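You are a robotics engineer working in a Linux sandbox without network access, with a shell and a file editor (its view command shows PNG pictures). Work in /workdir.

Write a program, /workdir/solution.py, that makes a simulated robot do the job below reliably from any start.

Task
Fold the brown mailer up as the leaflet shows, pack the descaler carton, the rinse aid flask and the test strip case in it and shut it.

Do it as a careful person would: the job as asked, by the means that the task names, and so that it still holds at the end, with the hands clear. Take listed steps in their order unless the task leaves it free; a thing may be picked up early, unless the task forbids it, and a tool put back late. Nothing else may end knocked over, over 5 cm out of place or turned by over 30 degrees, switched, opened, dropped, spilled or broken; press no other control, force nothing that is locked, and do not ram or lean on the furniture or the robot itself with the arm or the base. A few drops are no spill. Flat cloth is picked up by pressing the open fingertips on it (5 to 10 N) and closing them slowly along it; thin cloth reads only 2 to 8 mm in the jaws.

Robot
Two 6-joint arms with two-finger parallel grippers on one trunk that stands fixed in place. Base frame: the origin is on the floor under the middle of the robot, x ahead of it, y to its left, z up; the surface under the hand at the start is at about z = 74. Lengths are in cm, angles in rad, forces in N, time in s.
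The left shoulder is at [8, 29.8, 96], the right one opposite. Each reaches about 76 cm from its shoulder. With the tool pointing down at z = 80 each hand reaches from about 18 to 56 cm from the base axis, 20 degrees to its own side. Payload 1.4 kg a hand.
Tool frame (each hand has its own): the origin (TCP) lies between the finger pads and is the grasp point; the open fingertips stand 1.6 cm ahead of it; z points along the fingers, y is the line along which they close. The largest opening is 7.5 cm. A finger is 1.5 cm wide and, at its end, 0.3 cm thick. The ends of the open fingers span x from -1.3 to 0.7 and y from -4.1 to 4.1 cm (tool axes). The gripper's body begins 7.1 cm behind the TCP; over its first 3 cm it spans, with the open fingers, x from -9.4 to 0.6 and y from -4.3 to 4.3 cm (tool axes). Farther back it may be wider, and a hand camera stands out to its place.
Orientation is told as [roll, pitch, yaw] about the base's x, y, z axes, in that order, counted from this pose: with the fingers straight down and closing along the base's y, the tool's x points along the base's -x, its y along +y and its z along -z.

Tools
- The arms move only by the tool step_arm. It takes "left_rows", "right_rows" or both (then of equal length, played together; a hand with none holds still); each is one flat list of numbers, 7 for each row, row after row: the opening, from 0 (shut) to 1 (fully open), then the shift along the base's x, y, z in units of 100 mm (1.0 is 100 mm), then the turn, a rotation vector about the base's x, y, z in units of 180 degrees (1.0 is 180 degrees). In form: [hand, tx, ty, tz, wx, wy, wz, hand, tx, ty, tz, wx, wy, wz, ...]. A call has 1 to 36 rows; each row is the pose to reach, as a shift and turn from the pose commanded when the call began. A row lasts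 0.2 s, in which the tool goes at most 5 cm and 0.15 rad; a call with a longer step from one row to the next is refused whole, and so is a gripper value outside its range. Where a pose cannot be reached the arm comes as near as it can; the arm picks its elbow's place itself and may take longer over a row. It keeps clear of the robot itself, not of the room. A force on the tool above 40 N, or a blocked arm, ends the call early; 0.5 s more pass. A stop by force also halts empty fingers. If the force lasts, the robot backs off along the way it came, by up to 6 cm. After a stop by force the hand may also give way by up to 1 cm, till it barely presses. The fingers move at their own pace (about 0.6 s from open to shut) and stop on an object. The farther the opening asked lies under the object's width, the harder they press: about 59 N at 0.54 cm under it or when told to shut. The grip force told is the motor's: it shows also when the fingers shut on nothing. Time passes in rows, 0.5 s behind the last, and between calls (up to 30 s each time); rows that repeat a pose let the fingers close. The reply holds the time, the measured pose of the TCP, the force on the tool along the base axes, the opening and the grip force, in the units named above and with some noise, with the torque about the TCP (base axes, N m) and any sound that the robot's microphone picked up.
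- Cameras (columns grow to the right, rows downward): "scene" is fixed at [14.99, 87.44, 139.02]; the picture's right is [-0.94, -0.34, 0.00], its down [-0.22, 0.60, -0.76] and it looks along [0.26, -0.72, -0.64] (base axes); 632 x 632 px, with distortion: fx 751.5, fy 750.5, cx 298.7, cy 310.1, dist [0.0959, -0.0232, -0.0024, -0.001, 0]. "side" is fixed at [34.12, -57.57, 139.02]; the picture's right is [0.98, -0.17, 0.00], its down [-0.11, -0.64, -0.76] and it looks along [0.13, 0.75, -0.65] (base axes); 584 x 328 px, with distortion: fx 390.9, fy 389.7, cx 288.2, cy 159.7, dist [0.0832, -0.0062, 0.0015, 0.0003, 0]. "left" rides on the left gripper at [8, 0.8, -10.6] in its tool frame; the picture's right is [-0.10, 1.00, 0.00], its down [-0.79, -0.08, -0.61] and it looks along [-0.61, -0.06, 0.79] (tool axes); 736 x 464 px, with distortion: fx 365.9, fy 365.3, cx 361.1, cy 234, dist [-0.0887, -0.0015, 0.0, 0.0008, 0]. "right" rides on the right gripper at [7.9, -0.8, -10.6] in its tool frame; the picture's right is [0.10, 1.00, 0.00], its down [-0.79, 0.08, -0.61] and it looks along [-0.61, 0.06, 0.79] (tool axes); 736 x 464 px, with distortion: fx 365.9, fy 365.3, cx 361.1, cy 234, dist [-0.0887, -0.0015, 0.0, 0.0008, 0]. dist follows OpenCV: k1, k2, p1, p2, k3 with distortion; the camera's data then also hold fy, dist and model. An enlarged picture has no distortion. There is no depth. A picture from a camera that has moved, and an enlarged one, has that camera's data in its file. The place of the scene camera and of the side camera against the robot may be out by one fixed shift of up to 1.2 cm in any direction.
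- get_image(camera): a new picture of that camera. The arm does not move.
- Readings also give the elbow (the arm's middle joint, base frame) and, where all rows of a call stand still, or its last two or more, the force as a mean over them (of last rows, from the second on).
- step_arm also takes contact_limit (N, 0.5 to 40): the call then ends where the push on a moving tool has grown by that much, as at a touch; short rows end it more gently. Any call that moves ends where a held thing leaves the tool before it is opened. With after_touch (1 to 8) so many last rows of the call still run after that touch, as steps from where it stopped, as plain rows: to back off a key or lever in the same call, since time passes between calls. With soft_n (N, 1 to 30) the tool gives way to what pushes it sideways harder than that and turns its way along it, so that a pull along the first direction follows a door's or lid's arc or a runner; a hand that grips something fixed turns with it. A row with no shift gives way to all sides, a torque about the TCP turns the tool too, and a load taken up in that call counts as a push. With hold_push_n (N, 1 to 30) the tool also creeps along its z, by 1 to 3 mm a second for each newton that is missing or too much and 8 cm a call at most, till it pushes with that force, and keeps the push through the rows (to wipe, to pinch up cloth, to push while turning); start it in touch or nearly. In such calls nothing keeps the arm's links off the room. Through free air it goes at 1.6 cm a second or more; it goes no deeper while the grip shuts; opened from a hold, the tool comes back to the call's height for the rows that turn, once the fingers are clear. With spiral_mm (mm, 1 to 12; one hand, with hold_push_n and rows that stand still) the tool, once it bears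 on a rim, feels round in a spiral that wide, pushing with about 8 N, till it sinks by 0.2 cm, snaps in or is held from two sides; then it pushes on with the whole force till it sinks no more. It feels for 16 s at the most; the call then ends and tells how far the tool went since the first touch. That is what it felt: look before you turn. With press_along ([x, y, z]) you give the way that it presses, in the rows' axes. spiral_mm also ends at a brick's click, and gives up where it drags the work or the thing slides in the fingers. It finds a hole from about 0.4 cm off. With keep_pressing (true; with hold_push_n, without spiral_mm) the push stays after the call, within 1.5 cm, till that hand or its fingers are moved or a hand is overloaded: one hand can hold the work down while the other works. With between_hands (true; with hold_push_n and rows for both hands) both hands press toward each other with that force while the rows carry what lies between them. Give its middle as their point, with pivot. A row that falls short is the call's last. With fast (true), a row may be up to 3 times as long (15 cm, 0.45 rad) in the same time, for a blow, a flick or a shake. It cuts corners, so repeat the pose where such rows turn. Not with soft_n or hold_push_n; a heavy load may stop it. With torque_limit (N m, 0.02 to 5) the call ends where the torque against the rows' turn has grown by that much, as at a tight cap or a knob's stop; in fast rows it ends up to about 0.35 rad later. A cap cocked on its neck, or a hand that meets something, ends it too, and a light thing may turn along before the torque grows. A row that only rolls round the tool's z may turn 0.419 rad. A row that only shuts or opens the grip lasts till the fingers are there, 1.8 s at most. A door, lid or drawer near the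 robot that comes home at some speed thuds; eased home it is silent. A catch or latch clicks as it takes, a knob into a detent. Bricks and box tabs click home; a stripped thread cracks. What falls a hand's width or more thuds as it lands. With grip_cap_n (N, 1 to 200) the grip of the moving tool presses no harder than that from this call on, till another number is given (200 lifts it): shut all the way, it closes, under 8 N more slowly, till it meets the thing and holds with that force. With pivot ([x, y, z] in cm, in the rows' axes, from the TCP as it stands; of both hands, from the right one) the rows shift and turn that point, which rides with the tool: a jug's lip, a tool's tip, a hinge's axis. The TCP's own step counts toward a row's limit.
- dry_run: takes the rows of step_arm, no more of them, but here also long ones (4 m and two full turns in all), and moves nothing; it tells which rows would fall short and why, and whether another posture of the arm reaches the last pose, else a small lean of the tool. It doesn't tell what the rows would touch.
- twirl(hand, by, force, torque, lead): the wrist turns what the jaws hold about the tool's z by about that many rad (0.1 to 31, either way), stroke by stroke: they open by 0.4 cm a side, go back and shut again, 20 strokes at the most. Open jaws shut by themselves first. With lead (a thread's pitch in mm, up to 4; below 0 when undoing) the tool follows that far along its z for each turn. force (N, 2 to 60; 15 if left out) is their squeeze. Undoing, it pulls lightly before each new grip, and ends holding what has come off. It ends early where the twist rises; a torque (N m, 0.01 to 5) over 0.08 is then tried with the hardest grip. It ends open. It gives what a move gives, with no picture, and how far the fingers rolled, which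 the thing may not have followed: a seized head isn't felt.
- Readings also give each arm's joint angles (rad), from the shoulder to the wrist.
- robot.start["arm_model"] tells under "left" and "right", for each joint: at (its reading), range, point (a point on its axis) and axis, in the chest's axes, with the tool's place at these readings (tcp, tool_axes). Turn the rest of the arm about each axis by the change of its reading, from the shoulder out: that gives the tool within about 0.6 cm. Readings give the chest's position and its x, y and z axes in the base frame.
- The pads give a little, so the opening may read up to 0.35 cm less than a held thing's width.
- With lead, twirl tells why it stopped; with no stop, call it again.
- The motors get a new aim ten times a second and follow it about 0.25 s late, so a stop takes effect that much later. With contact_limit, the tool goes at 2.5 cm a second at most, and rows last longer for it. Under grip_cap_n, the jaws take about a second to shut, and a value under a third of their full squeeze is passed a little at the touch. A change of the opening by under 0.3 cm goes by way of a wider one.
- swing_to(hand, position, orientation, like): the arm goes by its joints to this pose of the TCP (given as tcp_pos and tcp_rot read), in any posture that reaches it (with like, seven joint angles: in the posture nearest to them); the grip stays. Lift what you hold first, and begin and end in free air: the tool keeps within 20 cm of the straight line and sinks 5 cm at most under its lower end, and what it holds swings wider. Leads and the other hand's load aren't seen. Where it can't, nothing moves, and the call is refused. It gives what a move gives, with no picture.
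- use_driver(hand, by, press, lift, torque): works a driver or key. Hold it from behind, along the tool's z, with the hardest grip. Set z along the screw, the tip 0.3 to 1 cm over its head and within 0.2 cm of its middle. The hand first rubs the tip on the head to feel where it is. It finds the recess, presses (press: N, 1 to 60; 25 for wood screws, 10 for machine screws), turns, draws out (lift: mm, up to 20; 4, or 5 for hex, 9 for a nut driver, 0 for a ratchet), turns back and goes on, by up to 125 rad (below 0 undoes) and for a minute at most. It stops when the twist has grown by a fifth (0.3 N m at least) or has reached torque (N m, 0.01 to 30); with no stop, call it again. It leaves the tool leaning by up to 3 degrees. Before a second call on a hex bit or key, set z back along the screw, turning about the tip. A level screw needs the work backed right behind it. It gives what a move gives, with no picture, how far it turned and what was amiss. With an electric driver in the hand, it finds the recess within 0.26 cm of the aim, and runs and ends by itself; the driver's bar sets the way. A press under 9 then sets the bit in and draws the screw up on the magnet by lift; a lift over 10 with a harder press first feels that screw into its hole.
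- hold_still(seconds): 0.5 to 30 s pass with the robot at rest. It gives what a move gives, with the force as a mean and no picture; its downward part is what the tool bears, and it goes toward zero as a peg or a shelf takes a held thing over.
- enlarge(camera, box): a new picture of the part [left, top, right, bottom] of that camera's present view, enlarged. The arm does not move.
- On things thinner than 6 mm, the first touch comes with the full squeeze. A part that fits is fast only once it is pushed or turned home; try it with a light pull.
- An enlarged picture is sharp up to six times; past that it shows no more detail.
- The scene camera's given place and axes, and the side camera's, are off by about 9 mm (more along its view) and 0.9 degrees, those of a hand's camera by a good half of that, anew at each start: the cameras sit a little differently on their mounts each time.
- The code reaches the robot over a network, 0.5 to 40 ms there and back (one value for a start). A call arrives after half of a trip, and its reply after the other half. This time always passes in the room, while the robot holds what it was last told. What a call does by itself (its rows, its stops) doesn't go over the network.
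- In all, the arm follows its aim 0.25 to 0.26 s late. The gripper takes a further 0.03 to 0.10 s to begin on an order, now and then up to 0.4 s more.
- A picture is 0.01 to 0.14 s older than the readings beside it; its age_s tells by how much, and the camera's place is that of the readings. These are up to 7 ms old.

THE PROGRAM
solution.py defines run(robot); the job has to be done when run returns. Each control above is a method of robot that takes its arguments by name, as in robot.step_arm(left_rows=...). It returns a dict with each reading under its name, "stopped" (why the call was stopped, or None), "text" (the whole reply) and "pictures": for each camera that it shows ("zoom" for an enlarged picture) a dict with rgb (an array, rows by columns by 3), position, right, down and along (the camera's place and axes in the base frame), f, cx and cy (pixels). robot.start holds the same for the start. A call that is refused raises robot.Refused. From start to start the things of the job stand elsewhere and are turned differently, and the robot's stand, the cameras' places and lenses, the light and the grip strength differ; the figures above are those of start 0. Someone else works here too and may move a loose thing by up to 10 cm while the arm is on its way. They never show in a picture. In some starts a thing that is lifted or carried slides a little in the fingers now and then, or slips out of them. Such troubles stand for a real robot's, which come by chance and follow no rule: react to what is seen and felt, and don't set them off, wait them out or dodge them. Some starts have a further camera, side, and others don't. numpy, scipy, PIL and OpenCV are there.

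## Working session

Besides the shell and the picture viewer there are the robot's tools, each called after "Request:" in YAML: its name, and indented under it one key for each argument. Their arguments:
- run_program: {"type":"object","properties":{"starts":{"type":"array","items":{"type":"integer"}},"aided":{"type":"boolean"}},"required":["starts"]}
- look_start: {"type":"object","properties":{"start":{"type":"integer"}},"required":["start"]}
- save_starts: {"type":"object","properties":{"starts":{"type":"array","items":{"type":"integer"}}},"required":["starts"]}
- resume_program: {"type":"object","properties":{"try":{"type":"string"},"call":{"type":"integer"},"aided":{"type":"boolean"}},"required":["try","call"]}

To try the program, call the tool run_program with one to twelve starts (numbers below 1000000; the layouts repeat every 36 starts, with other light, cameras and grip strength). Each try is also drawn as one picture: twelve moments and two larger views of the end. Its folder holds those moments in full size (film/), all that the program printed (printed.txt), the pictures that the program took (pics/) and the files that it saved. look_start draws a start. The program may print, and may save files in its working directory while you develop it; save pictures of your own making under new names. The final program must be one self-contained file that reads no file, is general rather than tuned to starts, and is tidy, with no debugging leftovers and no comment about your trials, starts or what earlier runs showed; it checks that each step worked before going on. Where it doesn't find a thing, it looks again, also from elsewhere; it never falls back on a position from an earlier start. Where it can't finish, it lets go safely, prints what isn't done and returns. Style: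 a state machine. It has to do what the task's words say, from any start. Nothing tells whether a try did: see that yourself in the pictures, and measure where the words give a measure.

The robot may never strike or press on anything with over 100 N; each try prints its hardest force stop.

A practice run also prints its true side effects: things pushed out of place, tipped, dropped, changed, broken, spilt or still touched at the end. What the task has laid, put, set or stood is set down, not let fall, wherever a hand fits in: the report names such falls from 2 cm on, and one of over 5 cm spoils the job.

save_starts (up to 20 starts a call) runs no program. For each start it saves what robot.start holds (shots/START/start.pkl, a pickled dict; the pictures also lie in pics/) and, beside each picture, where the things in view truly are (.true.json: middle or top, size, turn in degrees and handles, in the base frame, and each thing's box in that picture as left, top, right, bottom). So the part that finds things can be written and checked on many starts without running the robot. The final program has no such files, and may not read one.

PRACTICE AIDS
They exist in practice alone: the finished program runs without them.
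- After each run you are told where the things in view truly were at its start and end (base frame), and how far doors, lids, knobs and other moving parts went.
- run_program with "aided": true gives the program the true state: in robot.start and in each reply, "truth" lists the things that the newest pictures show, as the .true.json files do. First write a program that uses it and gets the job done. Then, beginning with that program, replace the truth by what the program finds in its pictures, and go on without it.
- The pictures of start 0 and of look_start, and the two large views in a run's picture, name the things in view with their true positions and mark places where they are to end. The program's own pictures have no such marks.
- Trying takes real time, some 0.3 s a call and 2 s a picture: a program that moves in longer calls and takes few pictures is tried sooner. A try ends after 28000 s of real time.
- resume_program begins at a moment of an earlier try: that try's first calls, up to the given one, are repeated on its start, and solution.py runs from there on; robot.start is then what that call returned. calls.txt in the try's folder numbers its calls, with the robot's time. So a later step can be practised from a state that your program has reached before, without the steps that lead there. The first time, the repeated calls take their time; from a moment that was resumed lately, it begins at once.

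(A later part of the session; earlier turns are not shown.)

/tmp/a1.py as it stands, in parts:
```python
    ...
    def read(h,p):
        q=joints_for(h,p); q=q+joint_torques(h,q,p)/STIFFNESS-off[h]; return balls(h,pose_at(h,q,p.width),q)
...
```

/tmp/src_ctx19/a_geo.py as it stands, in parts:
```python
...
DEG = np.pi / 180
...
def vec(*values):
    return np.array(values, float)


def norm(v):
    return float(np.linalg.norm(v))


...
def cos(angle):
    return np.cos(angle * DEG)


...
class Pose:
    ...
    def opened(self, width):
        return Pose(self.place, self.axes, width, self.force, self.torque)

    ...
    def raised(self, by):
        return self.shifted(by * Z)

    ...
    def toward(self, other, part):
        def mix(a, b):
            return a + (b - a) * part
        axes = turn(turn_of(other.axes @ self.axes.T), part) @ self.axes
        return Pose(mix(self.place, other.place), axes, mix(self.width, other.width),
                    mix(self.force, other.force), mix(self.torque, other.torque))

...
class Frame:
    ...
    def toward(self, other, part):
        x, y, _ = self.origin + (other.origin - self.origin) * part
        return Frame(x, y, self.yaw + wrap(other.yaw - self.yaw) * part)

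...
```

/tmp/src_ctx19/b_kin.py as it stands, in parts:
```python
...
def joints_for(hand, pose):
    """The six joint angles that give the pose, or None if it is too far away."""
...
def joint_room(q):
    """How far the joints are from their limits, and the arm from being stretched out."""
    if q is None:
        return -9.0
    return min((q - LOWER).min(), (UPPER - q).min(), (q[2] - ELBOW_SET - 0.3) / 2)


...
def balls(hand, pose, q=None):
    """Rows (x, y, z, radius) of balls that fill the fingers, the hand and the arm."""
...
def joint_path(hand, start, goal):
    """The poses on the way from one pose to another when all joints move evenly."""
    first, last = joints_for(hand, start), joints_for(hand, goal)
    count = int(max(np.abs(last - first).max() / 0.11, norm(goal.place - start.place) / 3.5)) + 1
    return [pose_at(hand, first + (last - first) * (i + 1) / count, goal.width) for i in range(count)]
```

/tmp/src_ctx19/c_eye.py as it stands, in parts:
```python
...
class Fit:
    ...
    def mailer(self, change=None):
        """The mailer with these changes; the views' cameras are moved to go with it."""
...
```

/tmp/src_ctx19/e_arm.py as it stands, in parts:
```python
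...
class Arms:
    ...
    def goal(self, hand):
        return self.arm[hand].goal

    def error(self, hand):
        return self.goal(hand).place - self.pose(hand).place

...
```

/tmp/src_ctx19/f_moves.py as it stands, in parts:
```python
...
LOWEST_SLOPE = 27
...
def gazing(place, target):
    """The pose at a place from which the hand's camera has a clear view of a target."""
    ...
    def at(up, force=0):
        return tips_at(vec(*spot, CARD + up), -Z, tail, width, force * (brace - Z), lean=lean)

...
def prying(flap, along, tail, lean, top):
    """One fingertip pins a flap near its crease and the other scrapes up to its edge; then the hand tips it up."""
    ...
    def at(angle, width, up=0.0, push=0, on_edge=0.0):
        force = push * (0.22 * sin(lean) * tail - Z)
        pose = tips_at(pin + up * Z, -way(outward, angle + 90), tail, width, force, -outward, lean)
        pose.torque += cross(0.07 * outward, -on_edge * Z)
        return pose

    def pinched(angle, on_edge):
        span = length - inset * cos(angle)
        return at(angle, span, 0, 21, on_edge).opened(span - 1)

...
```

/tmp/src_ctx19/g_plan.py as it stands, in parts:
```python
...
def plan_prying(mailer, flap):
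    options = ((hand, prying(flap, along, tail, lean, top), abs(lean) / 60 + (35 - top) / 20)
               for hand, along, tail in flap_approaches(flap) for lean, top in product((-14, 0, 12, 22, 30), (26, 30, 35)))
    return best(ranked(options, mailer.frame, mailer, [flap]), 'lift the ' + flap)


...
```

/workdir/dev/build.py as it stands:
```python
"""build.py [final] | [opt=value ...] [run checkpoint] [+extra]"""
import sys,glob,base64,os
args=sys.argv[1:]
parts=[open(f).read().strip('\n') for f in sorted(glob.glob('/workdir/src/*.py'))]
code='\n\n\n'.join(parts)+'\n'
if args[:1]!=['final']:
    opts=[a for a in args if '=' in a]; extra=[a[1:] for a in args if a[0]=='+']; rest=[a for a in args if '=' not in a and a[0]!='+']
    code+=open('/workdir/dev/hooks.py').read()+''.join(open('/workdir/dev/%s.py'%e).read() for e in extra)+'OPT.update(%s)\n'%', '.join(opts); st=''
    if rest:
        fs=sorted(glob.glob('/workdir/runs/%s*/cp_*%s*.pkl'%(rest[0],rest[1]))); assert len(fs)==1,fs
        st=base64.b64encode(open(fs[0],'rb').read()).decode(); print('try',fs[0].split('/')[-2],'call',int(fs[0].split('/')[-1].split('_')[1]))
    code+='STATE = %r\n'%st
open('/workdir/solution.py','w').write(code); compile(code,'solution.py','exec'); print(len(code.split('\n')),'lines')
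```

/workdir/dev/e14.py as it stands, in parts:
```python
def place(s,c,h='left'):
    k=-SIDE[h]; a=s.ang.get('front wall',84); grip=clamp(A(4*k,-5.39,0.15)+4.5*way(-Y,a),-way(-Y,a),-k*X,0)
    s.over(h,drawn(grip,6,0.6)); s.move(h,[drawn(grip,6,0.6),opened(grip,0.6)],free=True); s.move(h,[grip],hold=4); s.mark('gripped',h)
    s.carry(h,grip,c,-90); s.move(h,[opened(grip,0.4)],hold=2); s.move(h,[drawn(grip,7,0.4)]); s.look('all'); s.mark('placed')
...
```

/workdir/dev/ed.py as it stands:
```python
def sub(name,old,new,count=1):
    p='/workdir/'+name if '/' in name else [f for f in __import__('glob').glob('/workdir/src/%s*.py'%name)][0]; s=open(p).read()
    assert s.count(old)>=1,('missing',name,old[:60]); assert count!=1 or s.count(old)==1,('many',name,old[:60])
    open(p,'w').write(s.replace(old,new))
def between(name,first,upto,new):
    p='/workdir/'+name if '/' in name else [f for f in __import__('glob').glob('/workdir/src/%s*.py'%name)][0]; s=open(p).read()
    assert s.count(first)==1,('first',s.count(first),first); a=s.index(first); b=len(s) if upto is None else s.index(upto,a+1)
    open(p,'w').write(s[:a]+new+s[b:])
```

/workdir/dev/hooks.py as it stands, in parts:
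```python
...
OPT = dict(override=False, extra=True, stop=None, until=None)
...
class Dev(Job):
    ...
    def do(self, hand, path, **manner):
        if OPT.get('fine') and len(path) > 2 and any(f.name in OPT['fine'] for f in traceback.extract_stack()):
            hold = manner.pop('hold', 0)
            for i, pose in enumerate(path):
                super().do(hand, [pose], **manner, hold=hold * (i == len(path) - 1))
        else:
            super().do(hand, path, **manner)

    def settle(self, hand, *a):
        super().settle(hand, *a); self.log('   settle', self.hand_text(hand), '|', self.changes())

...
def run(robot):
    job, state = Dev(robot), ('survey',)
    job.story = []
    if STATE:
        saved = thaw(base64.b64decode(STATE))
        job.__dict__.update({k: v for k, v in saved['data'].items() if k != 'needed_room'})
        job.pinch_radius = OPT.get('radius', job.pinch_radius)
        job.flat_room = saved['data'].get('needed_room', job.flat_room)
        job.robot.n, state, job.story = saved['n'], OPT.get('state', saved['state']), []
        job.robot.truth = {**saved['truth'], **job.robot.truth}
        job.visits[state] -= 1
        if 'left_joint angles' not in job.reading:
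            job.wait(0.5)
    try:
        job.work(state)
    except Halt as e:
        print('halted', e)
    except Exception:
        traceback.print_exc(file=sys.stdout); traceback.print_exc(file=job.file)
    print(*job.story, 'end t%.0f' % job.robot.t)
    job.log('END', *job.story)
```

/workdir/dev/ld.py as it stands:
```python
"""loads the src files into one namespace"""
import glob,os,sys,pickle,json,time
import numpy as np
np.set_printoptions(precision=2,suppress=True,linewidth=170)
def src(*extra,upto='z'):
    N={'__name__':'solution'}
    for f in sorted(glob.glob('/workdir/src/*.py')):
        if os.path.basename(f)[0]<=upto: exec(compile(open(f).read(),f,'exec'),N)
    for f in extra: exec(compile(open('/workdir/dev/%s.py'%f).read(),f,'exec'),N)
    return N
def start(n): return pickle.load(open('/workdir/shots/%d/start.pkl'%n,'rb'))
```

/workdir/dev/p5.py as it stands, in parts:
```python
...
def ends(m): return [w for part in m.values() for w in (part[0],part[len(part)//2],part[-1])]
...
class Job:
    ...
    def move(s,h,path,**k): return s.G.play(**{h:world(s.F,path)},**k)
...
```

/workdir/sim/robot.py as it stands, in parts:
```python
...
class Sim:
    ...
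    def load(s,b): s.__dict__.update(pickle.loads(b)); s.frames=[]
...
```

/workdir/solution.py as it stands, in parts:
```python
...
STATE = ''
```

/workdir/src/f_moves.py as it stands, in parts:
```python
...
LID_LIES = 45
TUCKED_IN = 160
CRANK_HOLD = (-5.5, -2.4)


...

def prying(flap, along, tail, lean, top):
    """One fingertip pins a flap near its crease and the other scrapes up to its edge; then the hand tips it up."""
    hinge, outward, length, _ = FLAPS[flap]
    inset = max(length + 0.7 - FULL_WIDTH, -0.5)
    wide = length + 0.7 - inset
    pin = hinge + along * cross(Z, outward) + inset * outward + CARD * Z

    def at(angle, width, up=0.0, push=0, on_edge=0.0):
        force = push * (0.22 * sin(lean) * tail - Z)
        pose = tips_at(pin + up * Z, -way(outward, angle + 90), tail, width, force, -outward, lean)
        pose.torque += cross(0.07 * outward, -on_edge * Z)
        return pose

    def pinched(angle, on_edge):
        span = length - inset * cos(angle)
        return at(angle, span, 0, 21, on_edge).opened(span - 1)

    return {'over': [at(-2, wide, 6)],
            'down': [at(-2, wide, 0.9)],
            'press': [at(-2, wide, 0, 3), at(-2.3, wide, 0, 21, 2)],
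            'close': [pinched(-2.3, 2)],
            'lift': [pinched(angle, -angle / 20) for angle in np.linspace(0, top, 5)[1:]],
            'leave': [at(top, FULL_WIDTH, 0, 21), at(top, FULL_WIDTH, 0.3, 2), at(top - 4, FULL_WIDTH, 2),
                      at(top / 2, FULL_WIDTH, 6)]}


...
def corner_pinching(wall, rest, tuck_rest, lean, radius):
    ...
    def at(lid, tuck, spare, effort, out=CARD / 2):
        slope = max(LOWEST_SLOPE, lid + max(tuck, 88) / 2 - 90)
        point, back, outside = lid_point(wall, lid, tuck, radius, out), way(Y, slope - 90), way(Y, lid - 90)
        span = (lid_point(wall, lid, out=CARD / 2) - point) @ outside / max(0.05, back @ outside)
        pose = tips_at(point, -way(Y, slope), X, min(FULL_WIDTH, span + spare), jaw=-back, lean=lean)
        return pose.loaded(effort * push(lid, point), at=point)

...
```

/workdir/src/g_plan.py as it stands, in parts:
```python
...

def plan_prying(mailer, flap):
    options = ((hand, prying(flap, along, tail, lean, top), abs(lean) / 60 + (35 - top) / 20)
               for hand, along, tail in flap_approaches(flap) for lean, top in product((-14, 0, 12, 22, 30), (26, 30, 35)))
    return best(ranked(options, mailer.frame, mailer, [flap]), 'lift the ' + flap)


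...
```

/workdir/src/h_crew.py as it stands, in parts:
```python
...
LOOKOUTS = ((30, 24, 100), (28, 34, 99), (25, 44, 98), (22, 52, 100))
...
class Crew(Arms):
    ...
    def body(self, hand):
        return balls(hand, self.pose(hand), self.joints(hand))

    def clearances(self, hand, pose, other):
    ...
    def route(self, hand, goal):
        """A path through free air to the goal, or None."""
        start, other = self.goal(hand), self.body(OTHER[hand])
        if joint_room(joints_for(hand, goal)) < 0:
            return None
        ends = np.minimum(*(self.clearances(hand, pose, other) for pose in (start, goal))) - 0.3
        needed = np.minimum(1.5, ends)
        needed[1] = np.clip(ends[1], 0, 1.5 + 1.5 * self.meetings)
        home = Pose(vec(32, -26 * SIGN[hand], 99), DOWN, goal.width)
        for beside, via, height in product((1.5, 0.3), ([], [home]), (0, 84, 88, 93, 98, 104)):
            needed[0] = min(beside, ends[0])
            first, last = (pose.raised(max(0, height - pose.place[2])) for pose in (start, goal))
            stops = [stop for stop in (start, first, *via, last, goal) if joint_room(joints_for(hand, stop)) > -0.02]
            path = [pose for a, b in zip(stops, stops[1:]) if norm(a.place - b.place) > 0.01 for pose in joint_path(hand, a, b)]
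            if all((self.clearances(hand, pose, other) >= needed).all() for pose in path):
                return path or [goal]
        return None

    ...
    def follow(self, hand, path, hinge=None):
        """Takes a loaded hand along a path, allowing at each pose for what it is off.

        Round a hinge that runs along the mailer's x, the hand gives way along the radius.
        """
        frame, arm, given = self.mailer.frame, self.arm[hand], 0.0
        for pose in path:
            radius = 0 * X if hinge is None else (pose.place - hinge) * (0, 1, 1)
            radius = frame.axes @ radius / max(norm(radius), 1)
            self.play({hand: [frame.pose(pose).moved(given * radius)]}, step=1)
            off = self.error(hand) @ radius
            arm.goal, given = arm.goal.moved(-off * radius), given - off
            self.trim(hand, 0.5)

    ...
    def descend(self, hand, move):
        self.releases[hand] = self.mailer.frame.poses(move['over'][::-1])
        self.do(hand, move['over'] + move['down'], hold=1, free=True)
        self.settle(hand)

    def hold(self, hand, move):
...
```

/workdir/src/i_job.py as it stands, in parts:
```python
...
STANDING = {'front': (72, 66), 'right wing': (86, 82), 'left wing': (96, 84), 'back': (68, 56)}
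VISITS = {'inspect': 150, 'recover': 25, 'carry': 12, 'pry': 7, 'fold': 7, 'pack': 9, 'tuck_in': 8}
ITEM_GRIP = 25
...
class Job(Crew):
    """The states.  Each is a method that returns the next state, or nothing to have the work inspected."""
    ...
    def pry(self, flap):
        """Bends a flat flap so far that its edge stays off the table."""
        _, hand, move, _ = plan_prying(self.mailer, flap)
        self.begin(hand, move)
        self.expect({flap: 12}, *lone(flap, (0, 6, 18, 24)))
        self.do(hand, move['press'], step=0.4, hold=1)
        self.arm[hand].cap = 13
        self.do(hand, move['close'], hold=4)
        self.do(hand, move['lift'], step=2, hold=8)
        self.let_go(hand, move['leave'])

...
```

```bash
cd /workdir; dev/show 077_start13 312 422 "settle\| off " | grep -v "hold>" | cut -c1-140;  dev/show 077_start13 462 495 "settle"
```

```text
== 077_start13
218 t 312 look inspect:65 (32.9 1.6 -91) lw103 rw88
218 t 312 STATE crank
222 t 315 look begin>approach:249 (32.6 1.3 -91) lw102 rw91
226 t 319 crank>hold:249 l e[0.4 0.3 -0.1] F[-1 -2 7] w0.62
227 t 320 crank>hold:249 l e[0.3 0.3 -0.1] F[-1 -1 8] w0.62
228 t 322 crank>hold:249 l e[0.9 0.9 0.7] F[0 -3 28] w0.62
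232 t 326 look begin>approach:250 (32.7 1.3 -90) lw102 rw91
236 t 331 crank>shut_on:251 r e[-0.1 0 0 ] F[0 -1 3] w0.23 | rw96
237 t 332 crank:254 r e[0 0 1] F[-1 1 -4] w0.23 | B5 L-5
238 t 333 crank:254 r e[-0.2 -0.1 1.5] F[-2 8 -6] w0.23 | B13 L-12
239 t 334 crank:254 r e[-0.4 -0.2 1.3] F[-1 10 -6] w0.25 | B24 L-14 mailer[32.6, 0.3, 74.2] y-94 t1
240 t 335 crank:254 r e[-0.9 -0.5 1.1] F[1 12 -3] w0.24 | B39 L-27 mailer[32.3, 0.1, 74.1] y-96 t0
241 t 336 crank:254 r e[-0.9 -1.2 0.2] F[1 13 3] w0.25 | B55 L-41
242 t 337 crank:254 r e[-0.8 -2.5 -0.6] F[3 12 9] w0.25 | B62
243 t 338 crank:254 r e[-0.9 -3.8 -1.3] F[3 11 10] w0.23 | L-35
244 t 339 crank:254 r e[-0.8 -4.5 -2 ] F[4 12 13] w0.23 | L-29
245 t 340 crank:254 r e[-0.8 -5 -2.7] F[5 12 13] w0.22 | L-25
246 t 350 wait 10
247 t 351 crank:256 r e[-0.7 -4.4 -1.7] F[4 7 6] w0.20 | B60
248 t 352 crank:256 r e[-0.7 -3.3 -0.9] F[4 5 3] w0.20 | L-32
249 t 353 crank:256 r e[-0.8 -2.3 -0.2] F[4 3 0] w0.20 | L-35
250 t 354 crank:256 r e[-0.8 -1.2 0.4] F[4 0 -2] w0.20 | B54
251 t 356 crank>let_go:257 r e[0.1 0 0.6] F[1 -1 -2] w3.73 | B26 L-18
252 t 360 crank>let_go:258 l e[-0.4 -0.3 0.1] F[0 0 -2] w0.60 | mailer[32.5, 0.1, 75.4] y-96 t13
257 t 366 look inspect:65 (32.6 1.2 -94) B10 L-15 lw102 rw96
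257 t 366 STATE crank
261 t 370 look begin>approach:249 FAILED (32.6 1.2 -94) B10 L-15 lw102 rw96
264 t 370 look begin>approach:249 (32.4 1.2 -94) B10 L-15 lw102 rw96
270 t 376 crank>hold:249 l e[0.3 0.6 -0.1] F[-2 0 10] w0.62 | mailer[32.3, 0.1, 74.1] y-96 t0
271 t 377 crank>hold:249 l e[0.4 0.6 0 ] F[-1 -1 11] w0.62
272 t 379 crank>hold:249 l e[0.8 1.1 0.7] F[-1 -4 29] w0.62
276 t 383 look begin>approach:250 FAILED (32.4 1.2 -94) B10 L-15 lw102 rw96
279 t 387 crank>shut_on:251 r e[0 0 -0.1] F[4 -6 1] w0.21
280 t 388 crank:254 r e[-0.2 0.1 0.4] F[-2 6 -2] w0.21 | B38 L-32
281 t 390 crank:254 r e[-0.2 0.4 0.7] F[0 8 -4] w0.21 | B56 L-50
282 t 391 crank:254 r e[-0.2 1.3 0.9] F[-2 8 -1] w0.22 | B83 L-78
283 t 392 crank:254 r e[-0.3 2.6 2.1] F[-2 10 -3] w0.26 | B115 L-113
284 t 393 crank:254 r e[-0.3 1.7 2.4] F[-3 8 -2] w0.21 | B129 L-122
285 t 394 crank:254 r e[-0.4 0.7 2 ] F[-3 9 -0] w0.20 | B135
286 t 395 crank:254 r e[-0.4 0 1.3] F[-1 8 5] w0.21 | B138 lbe-6 rbe-6
287 t 396 crank:254 r e[-0.3 -0.4 0.7] F[-1 8 7] w0.21 | B142 lbe-13 rbe-13
288 t 406 wait 10 | lbe-17 rbe-17
289 t 407 crank:256 r e[-0.3 0.2 1.4] F[2 2 0] w0.21 | B136 L-119 lbe-7 rbe-7
290 t 408 crank:256 r e[-0.3 0.3 1.4] F[3 2 -2] w0.21 | B123 L-108
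291 t 409 crank:256 r e[-0.3 0.5 1.3] F[3 0 -2] w0.21 | B110 L-97
292 t 410 crank:256 r e[-0.3 0.3 1.2] F[3 -2 -4] w0.21 | B94 L-84
293 t 412 crank>let_go:257 r e[0 -0.4 0.5] F[0 0 -2] w3.70 | B76 L-79
294 t 416 crank>let_go:258 l e[0 -0.2 0.3] F[-1 0 -1] w0.62
299 t 422 look inspect:65 (32.5 1.2 -94) B74 L-77 lbe-5 lw102 rbe-6 rw96
299 t 422 STATE carry
== 077_start13
330 t 462 look inspect:65 (39.1 0.5 -91) F12 B72 L-75 lbe-5 lw102 rbe-5 rw97
330 t 462 off (-0.34 0.17 2.4)
330 t 462 STATE fold front
334 t 468 look begin>approach:218 (38.8 0.3 -90) F12 B71 L-75 lbe-7 lw102 rbe-7 rw96
334 t 468 off (-0.14 -0.15 2.9)
338 t 474 fold>hold:218 r e[-0.4 0.7 0.5] F[2 -1 27] w7.46
342 t 477 look begin>approach:219 (39.0 0.1 -90) F13 B71 L-73 lbe-7 lw102 rbe-7 rw97
342 t 477 off (0.00 0.01 2.6) L3
343 t 479 ** stopped in row 5 (left hand): the force on the tool passed its limit at 40 N
345 t 481 SETBACK
346 t 484 recover>back_off:47 l e[-0.2 -0.3 -0.1] F[0 0 -2] w7.47
347 t 487 recover>back_off:47 r e[0 -0.3 0.6] F[1 1 -1] w7.49
352 t 493 look inspect:65 (39.2 0.4 -91) F12 B71 L-74 lbe-6 lw102 rbe-5 rw96
352 t 493 off (-0.24 0.21 2.2)
352 t 493 STATE fold front
```

```bash
cd /workdir; dev/show 077_start17 781 815 "settle"; dev/show 077_start6 262 280 "settle"; dev/show 077_start14 155 190 "settle"; grep -h "out of reach" runs/077_start6/log.txt | cut -c1-400
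```

```text
== 077_start17
520 t 781 look inspect:65 (38.2 0.6 -90) F86 B88 L-81 lfe88 lbe86 lw103 li7 rfe87 rbe85 rw97 ro89 rt82 ri97
520 t 781 off (0.17 0.22 0.5) rfe-2 rbe-4
520 t 781 STATE roll left
524 t 785 look begin>approach:281 (37.8 0.5 -90) F84 B89 L-82 lfe89 lbe88 lw103 li7 rfe86 rbe85 rw97 ro89 rt82 ri97
524 t 785 off (0.25 -0.22 1.2) F-2 rfe-3 rbe-4
528 t 790 hold>shut_on:281 r e[0.1 0.1 0 ] F[1 1 1] w0.85
529 t 791 roll>hold:281 r e[0 0.2 0.2] F[-2 -3 12] w0.85
533 t 794 look begin>approach:286 (37.9 0.7 -90) F84 B88 L-82 lfe89 lbe87 lw103 li7 rfe86 rbe85 rw96 ro89 rt82 ri97
533 t 794 off (0.13 -0.13 0.6) rfe-3 rbe-4
534 t 796 ** stopped in row 5 (left hand): the force on the tool passed its limit at 40 N
536 t 797 SETBACK
537 t 801 recover>back_off:47 l e[0.5 -0.5 0.1] F[0 0 -1] w2.02 | li11 rt83
538 t 804 recover>back_off:47 r e[-0.1 -0.3 0.3] F[0 0 -1] w2.89
543 t 811 look inspect:65 (38.2 0.0 -91) F86 B89 L-81 lfe89 lbe87 lw104 li9 rfe86 rbe85 rw96 ro89 rt82 ri97
543 t 811 off (0.39 0.23 0.3) li-3 rfe-3 rbe-5
543 t 811 STATE roll left
== 077_start6
164 t 262 look inspect:65 (32.7 21.9 -132) F85 lfe-6 rfe-6
164 t 262 off (-0.04 0.08 0.5)
164 t 262 STATE carry
170 t 268 look begin>approach:235 (32.7 21.5 -133) F84 lfe-6 rfe-8
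170 t 268 off (0.22 0.30 0.2)
171 t 270 ** left hand out of reach, approached as far as the arm can: row 4 (row 4: the arm would meet the robot's body; short by 1.8 cm and 0.0 rad)
172 t 270 SETBACK
173 t 274 recover>back_off:47 l e[0.2 -0.2 -0.1] F[0 -2 -2] w5.97
178 t 279 look inspect:65 (32.6 21.8 -132) F85 lfe-6 rfe-6
178 t 279 off (0.06 0.07 1.0)
178 t 279 STATE carry
== 077_start14
107 t 155 look inspect:65 (53.8 -10.7 55) rw105
107 t 155 off (0.08 -0.27 -3.3) rw3
107 t 155 STATE carry
112 t 161 look begin>approach:235 (53.6 -10.6 55) rw102
112 t 161 off (0.06 -0.09 -3.4)
117 t 166 carry>shut_on:236 l e[0 0.1 -0.2] F[1 3 0] w0.21 | rw105
118 t 170 carry:240 l e[0 0.1 0.1] F[-2 6 1] w0.21 | mailer[46.4, -3.6, 74.1] y-23 t0
121 t 174 carry>let_go:244 l e[-0.1 -0.2 0.8] F[6 0 0] w3.02 | rw102
125 t 176 look inspect:65 (45.5 -4.9 -26) rw103
125 t 176 off (0.33 0.44 -3.0)
125 t 176 STATE pry front
127 t 184 SETBACK
131 t 187 look inspect:65 (45.4 -4.7 -26) rw102
131 t 187 off (0.17 0.62 -2.5)
131 t 187 STATE pry front
 171 t 270    ** left hand out of reach, approached as far as the arm can: row 4 (row 4: the arm would meet the robot's body; short by 1.8 cm and 0.0 rad)
```

```bash
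cd /workdir; ls runs/077_start14/cp_* | head -20; cat sim/ld.py | head -40; cat src/b_kin.py | sed -n 60,145p
```

```text
runs/077_start14/cp_0000_survey.pkl
runs/077_start14/cp_0033_inspect.pkl
runs/077_start14/cp_0036_shift_rinse_aid_flask.pkl
runs/077_start14/cp_0049_inspect.pkl
runs/077_start14/cp_0053_pry_right_wing.pkl
runs/077_start14/cp_0062_inspect.pkl
runs/077_start14/cp_0066_fold_right_wing.pkl
runs/077_start14/cp_0102_inspect.pkl
runs/077_start14/cp_0107_carry.pkl
runs/077_start14/cp_0121_inspect.pkl
runs/077_start14/cp_0125_pry_front.pkl
runs/077_start14/cp_0127_inspect.pkl
runs/077_start14/cp_0127_recover.pkl
runs/077_start14/cp_0131_pry_front.pkl
runs/077_start14/cp_0133_inspect.pkl
runs/077_start14/cp_0133_recover.pkl
runs/077_start14/cp_0137_pry_front.pkl
runs/077_start14/cp_0139_inspect.pkl
runs/077_start14/cp_0139_recover.pkl
runs/077_start14/cp_0143_pry_front.pkl


def joint_torques(hand, q, pose):
    """The joint torques that exert the pose's force and torque."""
    k = SIGN[hand]
    shoulder, elbow, fore, wrist, direction = arm_points(hand, q)
    across = cross(Z, direction(np.pi / 2))
    tilt_axis = -k * direction(q[1] + q[2] + q[3] - np.pi / 2)
    joints = ((arm_base(hand), k * Z), (shoulder, across), (elbow, across), (fore, across),
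              (wrist, tilt_axis), (wrist, k * pose.axes[:, 2]))
    return vec(*(axis @ (cross((pose.place - point) / 100, pose.force) + pose.torque) for point, axis in joints))


def joint_room(q):
    """How far the joints are from their limits, and the arm from being stretched out."""
    if q is None:
        return -9.0
    return min((q - LOWER).min(), (UPPER - q).min(), (q[2] - ELBOW_SET - 0.3) / 2)


FINGER_BALLS = np.array([(-0.2, 0.2, 0.7, 0.9), (-1.2, 0.3, -1.7, 1.8), (-1.4, 0.9, -4.6, 2.2),
                         (-5, 0.7, -5, 1.8), (-8, 0.3, -6, 1.5)])
BODY_BALLS = np.array([(x, y, -8, 2.0) for x in (-1, -7.8) for y in (-2.8, 0, 2.8)]
                      + [(-4.4, y, -8.8, 2.2) for y in (-3.4, 3.4)]
                      + [(-4.4, 0, z, 3.3) for z in (-11.5, -15.5, -19)]
                      + [(1, 0, -13, 1), (4.5, 0, -12.5, 1), (8.5, 0, -11.3, 1.9)])
FINGERS = 2 * len(FINGER_BALLS)
SHOULDERS = np.array([(7, y, 95, 6.5) for y in (-30, 30)])


def balls(hand, pose, q=None):
    """Rows (x, y, z, radius) of balls that fill the fingers, the hand and the arm."""
    q = joints_for(hand, pose) if q is None else q
    finger = FINGER_BALLS + (0, pose.width / 2, 0, 0)
    tool = np.vstack([finger, finger * (1, -1, 1, 1), BODY_BALLS])
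    tool[:, :3] = pose.place + tool[:, :3] @ pose.axes.T
    shoulder, elbow, fore, wrist, direction = arm_points(hand, q)
    knee = elbow + 6 * direction(q[1] + q[2] - np.pi / 2)
    arm = [(*(wrist + 4.5 * direction(q[1] + q[2] + q[3] - np.pi / 2)), 3.8), (*fore, 4.6)]
    arm += [(*(knee + (fore - knee) * part), 4.0) for part in (0.82, 0.65, 0.45, 0.25, 0.05)]
    arm += [(*(shoulder + (elbow - shoulder) * part), 4.6) for part in (1.0, 0.75, 0.5)]
    return np.vstack([tool, arm])


def gap(these, those):
    return (cdist(these[:, :3], those[:, :3]) - these[:, None, 3] - those[None, :, 3]).min()


def platform_room(body):
    """The clearance of a hand and its forearm from the robot's stand, and of the hand from the shoulders and the trunk."""
    low, hand = body[:-3], body[:FINGERS + len(BODY_BALLS)]
    return min((np.hypot(np.maximum(low[:, 0] - 15, 0), np.maximum(low[:, 2] - 89, 0)) - low[:, 3]).min(),
               gap(hand, SHOULDERS), (hand[:, 0] - hand[:, 3]).min() - 2)


def table_room(body):
    return (body[FINGERS:, 2] - body[FINGERS:, 3]).min() - TABLE


def ease(hand, path):
    """How easily the hand follows the path (it can if above 0), and the balls that it sweeps."""
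    worst, swept = 1.0, []
    for pose in path:
        q = joints_for(hand, pose)
        worst = min(worst, (joint_room(q) - 0.03) / 0.25)
        if worst < 0:
            return worst - 1, None
        swept.append(balls(hand, pose, q))
        worst = min(worst, (min(platform_room(swept[-1]), table_room(swept[-1])) - 0.8) / 3)
        if norm(pose.force) > 5:
            give = joint_torques(hand, q, pose) / STIFFNESS
            ordered = np.clip(q + give, LOWER, UPPER)
            order = balls(hand, pose_at(hand, ordered, pose.width), ordered)
            worst = min(worst, (platform_room(order) - 0.5) / 2)
            if norm(pose.force) > 13:
                worst = min(worst, (LARGEST_GIVE - np.abs(give).max()) / 0.04)
    return worst, np.vstack(swept)


def joint_path(hand, start, goal):
    """The poses on the way from one pose to another when all joints move evenly."""
    first, last = joints_for(hand, start), joints_for(hand, goal)
    count = int(max(np.abs(last - first).max() / 0.11, norm(goal.place - start.place) / 3.5)) + 1
    return [pose_at(hand, first + (last - first) * (i + 1) / count, goal.width) for i in range(count)]

cat: sim/ld.py: No such file or directory
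```

```bash
cd /workdir; cat sim/run; ls sim dev; cat > dev/cpt.py <<'E'
"""helpers to load a checkpoint into an offline job"""
import sys; sys.path.insert(0,'/workdir/sim')
from ld import *
import glob,io,zlib
N=src(); globals().update(N)
np.set_printoptions(precision=1,suppress=True,linewidth=200)
class Th(pickle.Unpickler):
    def persistent_load(s,n): return N[n]
def cp(run,name):
    f=sorted(glob.glob('/workdir/runs/%s/*%s*.pkl'%(run,name)))[0]
    return Th(io.BytesIO(zlib.decompress(open(f,'rb').read()))).load()
def job(run,name):
    d=cp(run,name); j=Job.__new__(Job); j.__dict__.update(d['data'])
    j.joints=lambda h: joints_for(h,j.goal(h)); j.width=lambda h:j.goal(h).width
    return j,d
E
cat > /tmp/d14.py <<'E'
exec(open('/workdir/dev/cpt.py').read())
j,d=job('077_start14','0125_pry')
c=plan_prying(j.mailer,'front'); print(c.score,c.hand)
g=j.mailer.frame.pose(c.move['over'][0]); other=j.body('right')
print(g.place,joints_for('left',g)/DEG,j.clearances('left',g,other), j.goal('left').place, j.goal('right').place)
for x in LOOKOUTS:
    p=gazing(vec(x[0],-x[1],x[2]),j.mailer.frame.origin); print(x,j.clearances('left',g,balls('right',p)))
for h in (84,88,93,98,104): print(h, joint_room(joints_for('left',g.raised(h-g.place[2]))))
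for pose in joint_path('left',j.goal('left'),g): print(pose.place,j.clearances('left',pose,other))
E
sim/run /tmp/d14.py
```

```text
#!/bin/bash
cd /workdir; PYTHONPATH=/workdir/sim:/workdir/dev:$PYTHONPATH OMP_NUM_THREADS=1 OPENBLAS_NUM_THREADS=1 exec python3 "$@"
dev:
base.py
build.py
draw.py
e1.py
e10.py
e11.py
e12.py
e13.py
e14.py
e15.py
e16.py
e17.py
e18.py
e19.py
e2.py
e20.py
e21.py
e22.py
e23.py
e24.py
e25.py
e26.py
e27.py
e28.py
e29.py
e3.py
e30.py
e31.py
e32.py
e33.py
e34.py
e4.py
e5.py
e6.py
e7.py
e8.py
e9.py
ed.py
f1.py
folds.py
hooks.py
ideal.py
kin.py
ld.py
lg
lids.py
mk.py
mont.py
p1.py
p2.py
p3.py
p4.py
p5.py
show
survey.py
t.py
tap.py
v1.py
vb.py
x1.py

sim:
cal.py
fing.py
go.py
lay.py
model.py
model_old.py
off.py
outline.py
robot.py
run
st.py
t1.py
t10.py
t11.py
t12.py
t2.py
t3.py
t4.py
t5.py
t6.py
t7.py
t8.py
t9.py
top.py
0.6333333333333333 left
[ 35.1 -10.2  81.9] [ 56.   48.1  73.4  40.1 102.4  27.5] [ 9.   2.8  6.9 11.3  3.4 17.1] [58.5  9.2 85.4] [ 30. -24. 100.]
(30, 24, 100) [ 9.   1.9  6.9 11.3  3.4 17.1]
(28, 34, 99) [ 9.  12.3  6.9 11.3  3.4 17.1]
(25, 44, 98) [ 9.  22.4  6.9 11.3  3.4 17.1]
(22, 52, 100) [ 9.  24.6  6.9 11.3  3.4 17.1]
84 0.34994528293928406
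88 0.29785899718236364
93 0.20030292877514125
98 0.021889885650400426
104 -9.0
[57.5  8.2 85.2] [ 4.8 24.3 25.8 14.3  6.7 -2.3]
[56.4  7.1 85.1] [ 4.5 23.1 25.7 14.1  6.6 -1.4]
[55.4  6.1 84.9] [ 4.3 21.7 25.7 13.9  6.4 -0.5]
[54.2  5.1 84.7] [ 4.7 20.3 25.7 13.7  6.2  0.5]
[53.1  4.  84.5] [ 5.3 19.  25.6 13.5  6.   1.5]
[51.9  3.  84.3] [ 6.  17.6 25.6 13.4  5.8  2.6]
[50.6  1.9 84.1] [ 6.8 16.3 25.5 13.2  5.6  3.8]
[49.4  0.9 83.9] [ 7.7 14.9 25.5 13.   5.4  5. ]
[48.1 -0.2 83.7] [ 8.7 13.6 25.3 12.8  5.2  6.1]
[46.8 -1.2 83.5] [ 9.  12.3 23.9 12.7  5.   7.1]
[45.6 -2.3 83.3] [ 9.  11.  21.8 12.5  4.8  8. ]
[44.2 -3.3 83.1] [ 9.   9.8 19.8 12.3  4.6  9. ]
[42.9 -4.3 82.9] [ 9.   8.6 17.8 12.2  4.4 10. ]
[41.6 -5.3 82.7] [ 9.   7.4 15.9 12.1  4.2 11. ]
[40.3 -6.3 82.5] [ 9.   6.3 14.  11.9  4.  12.2]
[39.  -7.3 82.3] [ 9.   5.3 12.1 11.8  3.8 13.3]
[37.7 -8.3 82.2] [ 9.   4.3 10.3 11.7  3.7 14.6]
[36.4 -9.3 82. ] [ 9.   3.5  8.6 11.6  3.5 15.8]
[ 35.1 -10.2  81.9] [ 9.   2.8  6.9 11.3  3.4 17.1]
```

```bash
cd /workdir; cat >> /tmp/d14.py <<'E'
print('----'); print(j.route('left',g) is None, j.clearances('left',j.goal('left'),other), joints_for('left',j.goal('left'))/DEG)
j,d=job('077_start14','0131_pry')
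c=plan_prying(j.mailer,'front'); print(c.score,c.hand)
g=j.mailer.frame.pose(c.move['over'][0]); other=j.body('right')
print(j.goal('left').place,j.goal('right').place,g.place,j.route('left',g) is None, j.clearances('left',j.goal('left'),other), joints_for('left',j.goal('left'))/DEG, j.clearances('left',g,other))
for pose in joint_path('left',j.goal('left'),g): print(pose.place,j.clearances('left',pose,other))
E
sim/run /tmp/d14.py | sed -n '/----/,$p'; sed -n '/^ 121/,/^ 133/p' runs/077_start14/log.txt | cut -c1-160
```

```text
----
True [ 4.1 25.5 25.8 14.5  6.9 -1.6] [ 26.   60.3  44.4  60.5  89.7 -90.2]
0.6333333333333333 left
[58.5  9.2 85.4] [ 30. -24. 100.] [ 35.  -10.1  81.9] True [ 4.1 25.4 25.8 14.5  6.9 -1.6] [ 26.   60.3  44.4  60.5  89.7 -90.2] [ 9.   2.8  6.8 11.3  3.4 17.2]
[57.5  8.2 85.2] [ 4.8 24.3 25.8 14.3  6.7 -2.3]
[56.4  7.1 85.1] [ 4.5 23.  25.7 14.1  6.6 -1.4]
[55.3  6.1 84.9] [ 4.4 21.7 25.7 13.9  6.4 -0.5]
[54.2  5.1 84.7] [ 4.8 20.3 25.7 13.7  6.2  0.5]
[53.   4.  84.5] [ 5.4 18.9 25.6 13.5  6.   1.5]
[51.8  3.  84.3] [ 6.1 17.6 25.6 13.4  5.8  2.6]
[50.6  2.  84.1] [ 6.9 16.2 25.5 13.2  5.6  3.8]
[49.4  0.9 83.9] [ 7.8 14.9 25.5 13.   5.4  5. ]
[48.1 -0.1 83.7] [ 8.8 13.6 25.3 12.8  5.2  6.1]
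[46.8 -1.2 83.5] [ 9.  12.3 23.8 12.7  5.   7.1]
[45.5 -2.2 83.3] [ 9.  11.  21.8 12.5  4.8  8. ]
[44.2 -3.2 83.1] [ 9.   9.8 19.7 12.3  4.6  9. ]
[42.9 -4.2 82.9] [ 9.   8.6 17.8 12.2  4.4 10. ]
[41.6 -5.3 82.7] [ 9.   7.4 15.8 12.1  4.2 11.1]
[40.3 -6.2 82.5] [ 9.   6.3 13.9 11.9  4.  12.2]
[38.9 -7.2 82.3] [ 9.   5.3 12.  11.8  3.8 13.4]
[37.6 -8.2 82.2] [ 9.   4.4 10.2 11.7  3.7 14.6]
[36.3 -9.1 82. ] [ 9.   3.5  8.5 11.6  3.5 15.9]
[ 35.  -10.1  81.9] [ 9.   2.8  6.8 11.3  3.4 17.2]
 121 t 174    carry>let_go:244 l e[-0.1 -0.2  0.8] F[ 6. -0.  0.] w3.02 | rw102
 121 t 174 STATE inspect
 122 t 176    park_both>park:63 r e[ 0.1  0.  -0. ] F[-2.  1. -1.] w7.53 | 
 125 t 176   look inspect:65  (45.5 -4.9 -26) rw103 cpu 0.2
 125 t 176        off (0.33 0.44 -3.0)    | 
 125 t 176 STATE pry front
 126 t 182    go_over>park:207 r e[ 0.  -0.   0.1] F[-2.  1. -2.] w7.53 | 
 127 t 184    reach>park:207 r e[-0.1 -0.2 -0.2] F[-1.  2. -1.] w7.53 | 
 127 t 184 SETBACK
 127 t 184 STATE recover
 127 t 184 STATE inspect
 128 t 187    park_both>park:63 r e[-0.3 -0.2 -0.3] F[3. 1. 2.] w7.53 | 
 131 t 187   look inspect:65  (45.4 -4.7 -26) rw102 cpu 1.3
 131 t 187        off (0.17 0.62 -2.5)    | 
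 131 t 187 STATE pry front
 132 t 194    go_over>park:207 r e[-0.   0.2  0.1] F[-3.  1. -2.] w7.53 | 
 133 t 196    reach>park:207 r e[-0.2  0.1  0. ] F[-2.  2. -2.] w7.53 | 
```

```bash
cd /workdir; sim/run - <<'E'
from ed import *
sub('h',"""        for beside, via, height in product((1.5, 0.3), ([], [home]), (0, 84, 88, 93, 98, 104)):
            needed[0] = min(beside, ends[0])
""","""        for slack, via, height in product((0, 1), ([], [home]), (0, 84, 88, 93, 98, 104)):
            needed[[0, 5]] = np.minimum(1.5 - 1.2 * slack, ends[[0, 5]] - (0, 4 * slack))
""")
sub('h',"""        self.do(hand, move['over'] + move['down'], hold=1, free=True)
        self.settle(hand)
""","""        *path, last = move['over'] + move['down']
        way_left = max(1.5, norm(last.place - path[-1].place))
        self.do(hand, path + [last.toward(path[-1], gap / way_left) for gap in (1.5, 0.8, 0.35, 0)], hold=1, free=True)
        self.settle(hand)
""".replace('gap / way_left','rest / span').replace('for gap in','for rest in').replace('way_left','span'))
sub('f',"def prying(flap, along, tail, lean, top):","def prying(flap, along, tail, lean, top, scrape):")
sub('f',"""    def pinched(angle, on_edge):
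        span = length - inset * cos(angle)
        return at(angle, span, 0, 21, on_edge).opened(span - 1)
""","""    def pinched(angle, push, on_edge):
        span = length - inset * cos(angle)
        return at(angle, span, 0, push, on_edge).opened(span - 1)
""")
sub('f',"""at(-2.3, wide, 0, 21, 2)],
            'close': [pinched(-2.3, 2)],
            'lift': [pinched(angle, -angle / 20) for""","""at(-2.3, wide, 0, scrape, 2)],
            'close': [pinched(-2.3, scrape, 2)],
            'lift': [pinched(angle, 21, -angle / 20) for""")
sub('g',"def plan_prying(mailer, flap):","def plan_prying(mailer, flap, scrape=18):")
sub('g',"prying(flap, along, tail, lean, top)","prying(flap, along, tail, lean, top, scrape)")
sub('i',"plan_prying(self.mailer, flap)","plan_prying(self.mailer, flap, (21, 18, 15)[self.visits['pry', flap] % 3])")
sub('i',"'pry': 7","'pry': 10")
E
grep -n "def toward" -A6 src/a_geo.py | head -30
python3 - <<'E'
s=open('/workdir/dev/hooks.py').read()
s=s.replace("    job.story = []\n    if STATE","    job.story = []\n    globals().update(OPT.get('g', {}))\n    if STATE")
open('/workdir/dev/hooks.py','w').write(s)
E
sim/run /tmp/d14.py | sed -n '/----/,$p' | head -2; python3 dev/build.py g="{'PINCH':7}" 077_start5 0589_tuck_in
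```

```text
113:    def toward(self, other, part):
114-        def mix(a, b):
115-            return a + (b - a) * part
116-        axes = turn(turn_of(other.axes @ self.axes.T), part) @ self.axes
117-        return Pose(mix(self.place, other.place), axes, mix(self.width, other.width),
118-                    mix(self.force, other.force), mix(self.torque, other.torque))
119-
--
159:    def toward(self, other, part):
160-        x, y, _ = self.origin + (other.origin - self.origin) * part
161-        return Frame(x, y, self.yaw + wrap(other.yaw - self.yaw) * part)
162-
163-    def near(self, other, distance, angle):
164-        return norm(other.origin - self.origin) < distance and abs(wrap(other.yaw - self.yaw)) < angle
165-
----
False [ 4.1 25.5 25.8 14.5  6.9 -1.6] [ 26.   60.3  44.4  60.5  89.7 -90.2]
try 077_start5 call 589
2707 lines
```

Request:
resume_program:
  try: "077_start5"
  call: 589
  aided: true

```text
start 5: the program ran to its end; ended at 988 s after 77 calls; force stops 0; side effects: none; picture: runs/078_start5/film.png
truly, at the start (base frame, cm): brown mailer middle [42.0, -16.5, 74.1], turned -94.0 degrees; descaler carton middle [52.0, -37.9, 74.9], turned 28.0 degrees; brown mailer inside top [42.4, -16.5, 74.3], turned -94.0 degrees; rinse aid flask middle [65.3, 17.0, 75.0], turned -40.0 degrees; test strip case middle [64.9, -38.4, 74.8], turned 87.0 degrees; brown mailer right front ear middle [32.5, -27.7, 74.1], turned to -0.0 degrees (shut 90.0, open 0.0); brown mailer left front ear middle [34.2, -4.0, 74.1], turned to -0.0 degrees (shut 90.0, open 0.0); brown mailer right outer wall middle [41.1, -29.8, 74.1], turned to -0.0 degrees (shut 90.0, open 0.0); brown mailer right wall top middle [40.8, -33.5, 74.1], turned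 to 0.0 degrees (shut 90.0, open 0.0); brown mailer right inner wall middle [40.5, -37.2, 74.1], turned to 0.0 degrees (shut 90.0, open 0.0); brown mailer front wall middle [33.2, -15.8, 74.1], turned to 0.0 degrees (shut 90.0, open 0.0); brown mailer left outer wall middle [43.0, -3.2, 74.1], turned to -0.0 degrees (shut 90.0, open 0.0); brown mailer left wall top middle [43.3, 0.6, 74.1], turned to 0.0 degrees (shut 90.0, open 0.0); brown mailer left inner wall middle [43.6, 4.3, 74.1], turned to 0.0 degrees (shut 90.0, open 0.0); brown mailer right back ear middle [49.9, -29.0, 74.1], turned to 0.0 degrees (shut 90.0, open 0.0); brown mailer back wall middle [50.9, -17.1, 74.1], turned to -0.0 degrees (shut 90.0, open 0.0)
truly, at the end (base frame, cm): brown mailer middle [38.5, 8.7, 74.1], turned -12.0 degrees; descaler carton middle [38.6, 9.3, 75.2], turned 169.0 degrees; brown mailer inside top [38.6, 9.1, 74.3], turned -12.0 degrees; rinse aid flask middle [39.2, 9.6, 78.7], turned -10.0 degrees; test strip case middle [38.5, 9.5, 76.9], turned 168.0 degrees; brown mailer left wall top middle [29.2, 10.7, 81.1], turned to 82.3 degrees (shut 90.0, open 0.0); brown mailer left back ear middle [29.8, 13.7, 77.5], turned to 89.5 degrees (shut 90.0, open 0.0); brown mailer left lid wing middle [30.6, 10.9, 78.3], turned to 101.4 degrees (shut 90.0, open 0.0); brown mailer left inner wall middle [29.6, 10.6, 77.7], turned to 97.0 degrees (shut 90.0, open 0.0); brown mailer left outer wall middle [28.9, 10.7, 77.6], turned to 89.6 degrees (shut 90.0, open 0.0); brown mailer lid middle [38.6, 9.0, 80.8], turned to 94.0 degrees (shut 90.0, open 0.0); brown mailer back wall middle [39.6, 14.1, 77.6], turned to 88.5 degrees (shut 90.0, open 0.0); brown mailer left front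 ear middle [28.5, 7.3, 77.7], turned to 89.5 degrees (shut 90.0, open 0.0); brown mailer tuck flap middle [37.5, 3.8, 77.5], turned to 85.2 degrees (shut 90.0, open 0.0); brown mailer right wall top middle [47.8, 6.8, 81.1], turned to 84.9 degrees (shut 90.0, open 0.0); brown mailer front wall middle [37.3, 3.0, 77.5], turned to 82.9 degrees (shut 90.0, open 0.0)
truly, parts that move: brown mailer right front ear turns from 90 (shut) to 0 (open) degrees: -0 at the start, -9.3 to 154.8 on the way, 89.7 at the end; brown mailer left front ear turns from 90 (shut) to 0 (open) degrees: -0 at the start, -9.3 to 155.4 on the way, 89.5 at the end; brown mailer right outer wall turns from 90 (shut) to 0 (open) degrees: -0 at the start, -0.5 to 90.4 on the way, 89.6 at the end; brown mailer right wall top turns from 90 (shut) to 0 (open) degrees: 0 at the start, -0.9 to 99.2 on the way, 84.9 at the end; brown mailer right inner wall turns from 90 (shut) to 0 (open) degrees: 0 at the start, 0 to 108.3 on the way, 94.4 at the end; brown mailer front wall turns from 90 (shut) to 0 (open) degrees: 0 at the start, 0 to 139.6 on the way, 82.9 at the end; brown mailer left outer wall turns from 90 (shut) to 0 (open) degrees: -0 at the start, -2.1 to 90.4 on the way, 89.6 at the end; brown mailer left wall top turns from 90 (shut) to 0 (open) degrees: 0 at the start, -1.2 to 98.4 on the way, 82.3 at the end
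tuck_in: the pinch on the lid does not hold
tuck_in: the pinch on the lid does not hold
The mailer is packed and shut.
tuck_@884 ! tuck_@922 ! tuck_@944 end t988
```

```bash
cd /workdir; W=120 dev/show 078_start5 0 9999 "settle\| off \|hold>\|look"
```

```text
== 078_start5
589 t 884 STATE tuck_in
600 t 894 tuck_in>hold:440 r e[0.1 0.2 0.3] F[-2 0 4] w0.88
607 t 903 tuck_in>follow:444 l e[0.1 0 0.2] F[2 2 -0] w5.60 | L-60 K74
608 t 905 tuck_in>follow:444 l e[0.1 0 0.2] F[2 3 1] w6.04 | L-47 K88
609 t 907 tuck_in>follow:444 l e[0.2 0 0.3] F[2 3 1] w6.27 | L-36 K103
610 t 908 tuck_in>follow:444 l e[0 -0.1 0.2] F[1 2 1] w5.76 | L-29 K113
611 t 910 tuck_in:447 l e[0 0 0.1] F[-1 1 1] w4.68 | L-23 K115
612 t 912 tuck_in>let_go:450 r e[-0.3 0 0.5] F[2 4 0] w2.99
614 t 916 tuck_in>follow:452 l e[0 0.4 -0.5] F[0 0 1] w3.67 | L-4 mailer[38.1, 5.6, 74.1] y-9 t0 case[38.1, 6.3, 76.9] y
615 t 918 tuck_in>follow:452 l e[0.1 0.3 -0.4] F[-1 1 3] w3.26 | L11
615 t 918 SETBACK
616 t 920 recover>back_off:49 l e[-0.3 0.3 -0.4] F[0 -1 -2] w5.28 | L0 K73
620 t 922 STATE tuck_in
626 t 931 tuck_in>follow:444 l e[0.1 0.1 0.1] F[2 2 0] w7.47 | L-8 K78
627 t 932 tuck_in>follow:444 l e[0 0 0.1] F[0 0 0] w7.47 | L4 K87
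628 t 932 tuck_in>follow:444 l e[-0.1 -0.1 0 ] F[0 -1 -0] w7.48 | L11 K95
629 t 934 tuck_in>follow:444 l e[-0.1 -0.3 0.1] F[1 -1 1] w6.42 | K111
630 t 935 tuck_in:447 l e[-0.1 0.1 -0.3] F[0 -2 3] w4.26 | L15 K115 mailer[38.1, 5.6, 74.4] y-9 t3 case[38.1, 6.5, 77.1]
631 t 937 tuck_in>follow:452 l e[-0.1 0.6 -0.4] F[-1 -1 5] w3.56 | L30 mailer[38.1, 5.6, 74.2] y-9 t1 flask[38.8, 6.5, 7
632 t 939 tuck_in>follow:452 l e[0 0 -0.5] F[-2 0 2] w2.78 | L43 mailer[38.1, 6.4, 74.1] y-9 t0 case[38.0, 7.2, 76.9] y1
632 t 939 SETBACK
633 t 941 recover>back_off:49 l e[-0.3 0.1 0.2] F[0 0 -1] w4.75 | L11 K68
637 t 944 STATE tuck_in
643 t 950 tuck_in>follow:444 l e[0.1 -0.1 -0.1] F[0 1 2] w7.45 | L14 K76
644 t 951 tuck_in>follow:444 l e[0.1 -0.4 0.3] F[0 1 2] w7.45 | L19 K88
645 t 952 tuck_in>follow:444 l e[-0.1 0 0.2] F[-1 -1 3] w7.47 | L21 K93
646 t 953 tuck_in>follow:444 l e[-0.3 -0.5 0.4] F[1 -1 4] w7.37 | K100 mailer[38.6, 8.0, 74.2] y-9 t0 case[38.5, 8.8, 76
647 t 955 tuck_in:447 l e[0.2 -0.8 0.8] F[-1 0 4] w5.12 | L27 K115 mailer[38.5, 9.0, 74.1] y-13 t0 case[38.5, 9.8, 76.9]
648 t 956 tuck_in>follow:452 l e[0.4 -0.6 0.5] F[-2 1 0] w5.02 | L38 K110 mailer[38.4, 8.8, 74.1] y-12 t0 case[38.4, 9.6
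649 t 957 tuck_in>follow:452 l e[0.5 -0.1 0.4] F[-4 1 1] w5.03 | L55 K105 carton[38.5, 9.3, 75.2] y168 t0
650 t 959 ** stopped in row 3 (left hand): the held thing left the tool
653 t 961 tuck_in>follow:452 l e[0.4 0 0 ] F[-4 2 2] w4.17 | L66 K112
654 t 962 tuck_in>follow:452 l e[0.4 0 0 ] F[-4 3 3] w3.86 | L77 flask[39.1, 9.7, 78.7] y-10 t0
655 t 964 tuck_in>follow:452 l e[0.3 0.5 -0.2] F[-5 4 2] w3.16 | F84 L87
656 t 965 tuck_in>follow:457 l e[-0.1 0.4 1.6] F[3 -2 1] w3.46 | K90
657 t 966 tuck_in>follow:457 l e[0.2 0.1 1.1] F[4 -2 -1] w3.46
658 t 967 tuck_in>follow:457 l e[0.3 -0.4 0.4] F[3 -1 -0] w4.20
659 t 969 tuck_in>press_home:458 l e[1 -0.7 0.4] F[-1 1 12] w7.48 | L94 K85
660 t 970 tuck_in>press_home:458 l e[0 -0.1 0.3] F[2 -1 12] w7.48
661 t 983 wait 12
662 t 985 press_home>let_go:458 l e[-0.2 -0.1 0.4] F[1 0 -2] w7.48
666 t 988 END tuck_@884 ! tuck_@922 ! tuck_@944
```

```bash
cd /workdir; sim/run - <<'E'
from ed import *
sub('h',"off = self.error(hand) @ radius","off = max(self.error(hand) @ radius, given)")
sub('h',"the hand gives way along the radius.","the hand gives way toward the hinge.")
sub('f',"slope = max(LOWEST_SLOPE, lid + max(tuck, 88) / 2 - 90)","slope = max(LOWEST_SLOPE, lid + max(tuck, 88) / 2 - 90 - ASKEW)")
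sub('f',"TUCKED_IN = 160\n","TUCKED_IN = 160\nASKEW = 0\n")
E
python3 dev/build.py g="{'PINCH':8,'ASKEW':5}" 077_start5 0589_tuck_in
```

```text
try 077_start5 call 589
2708 lines
```

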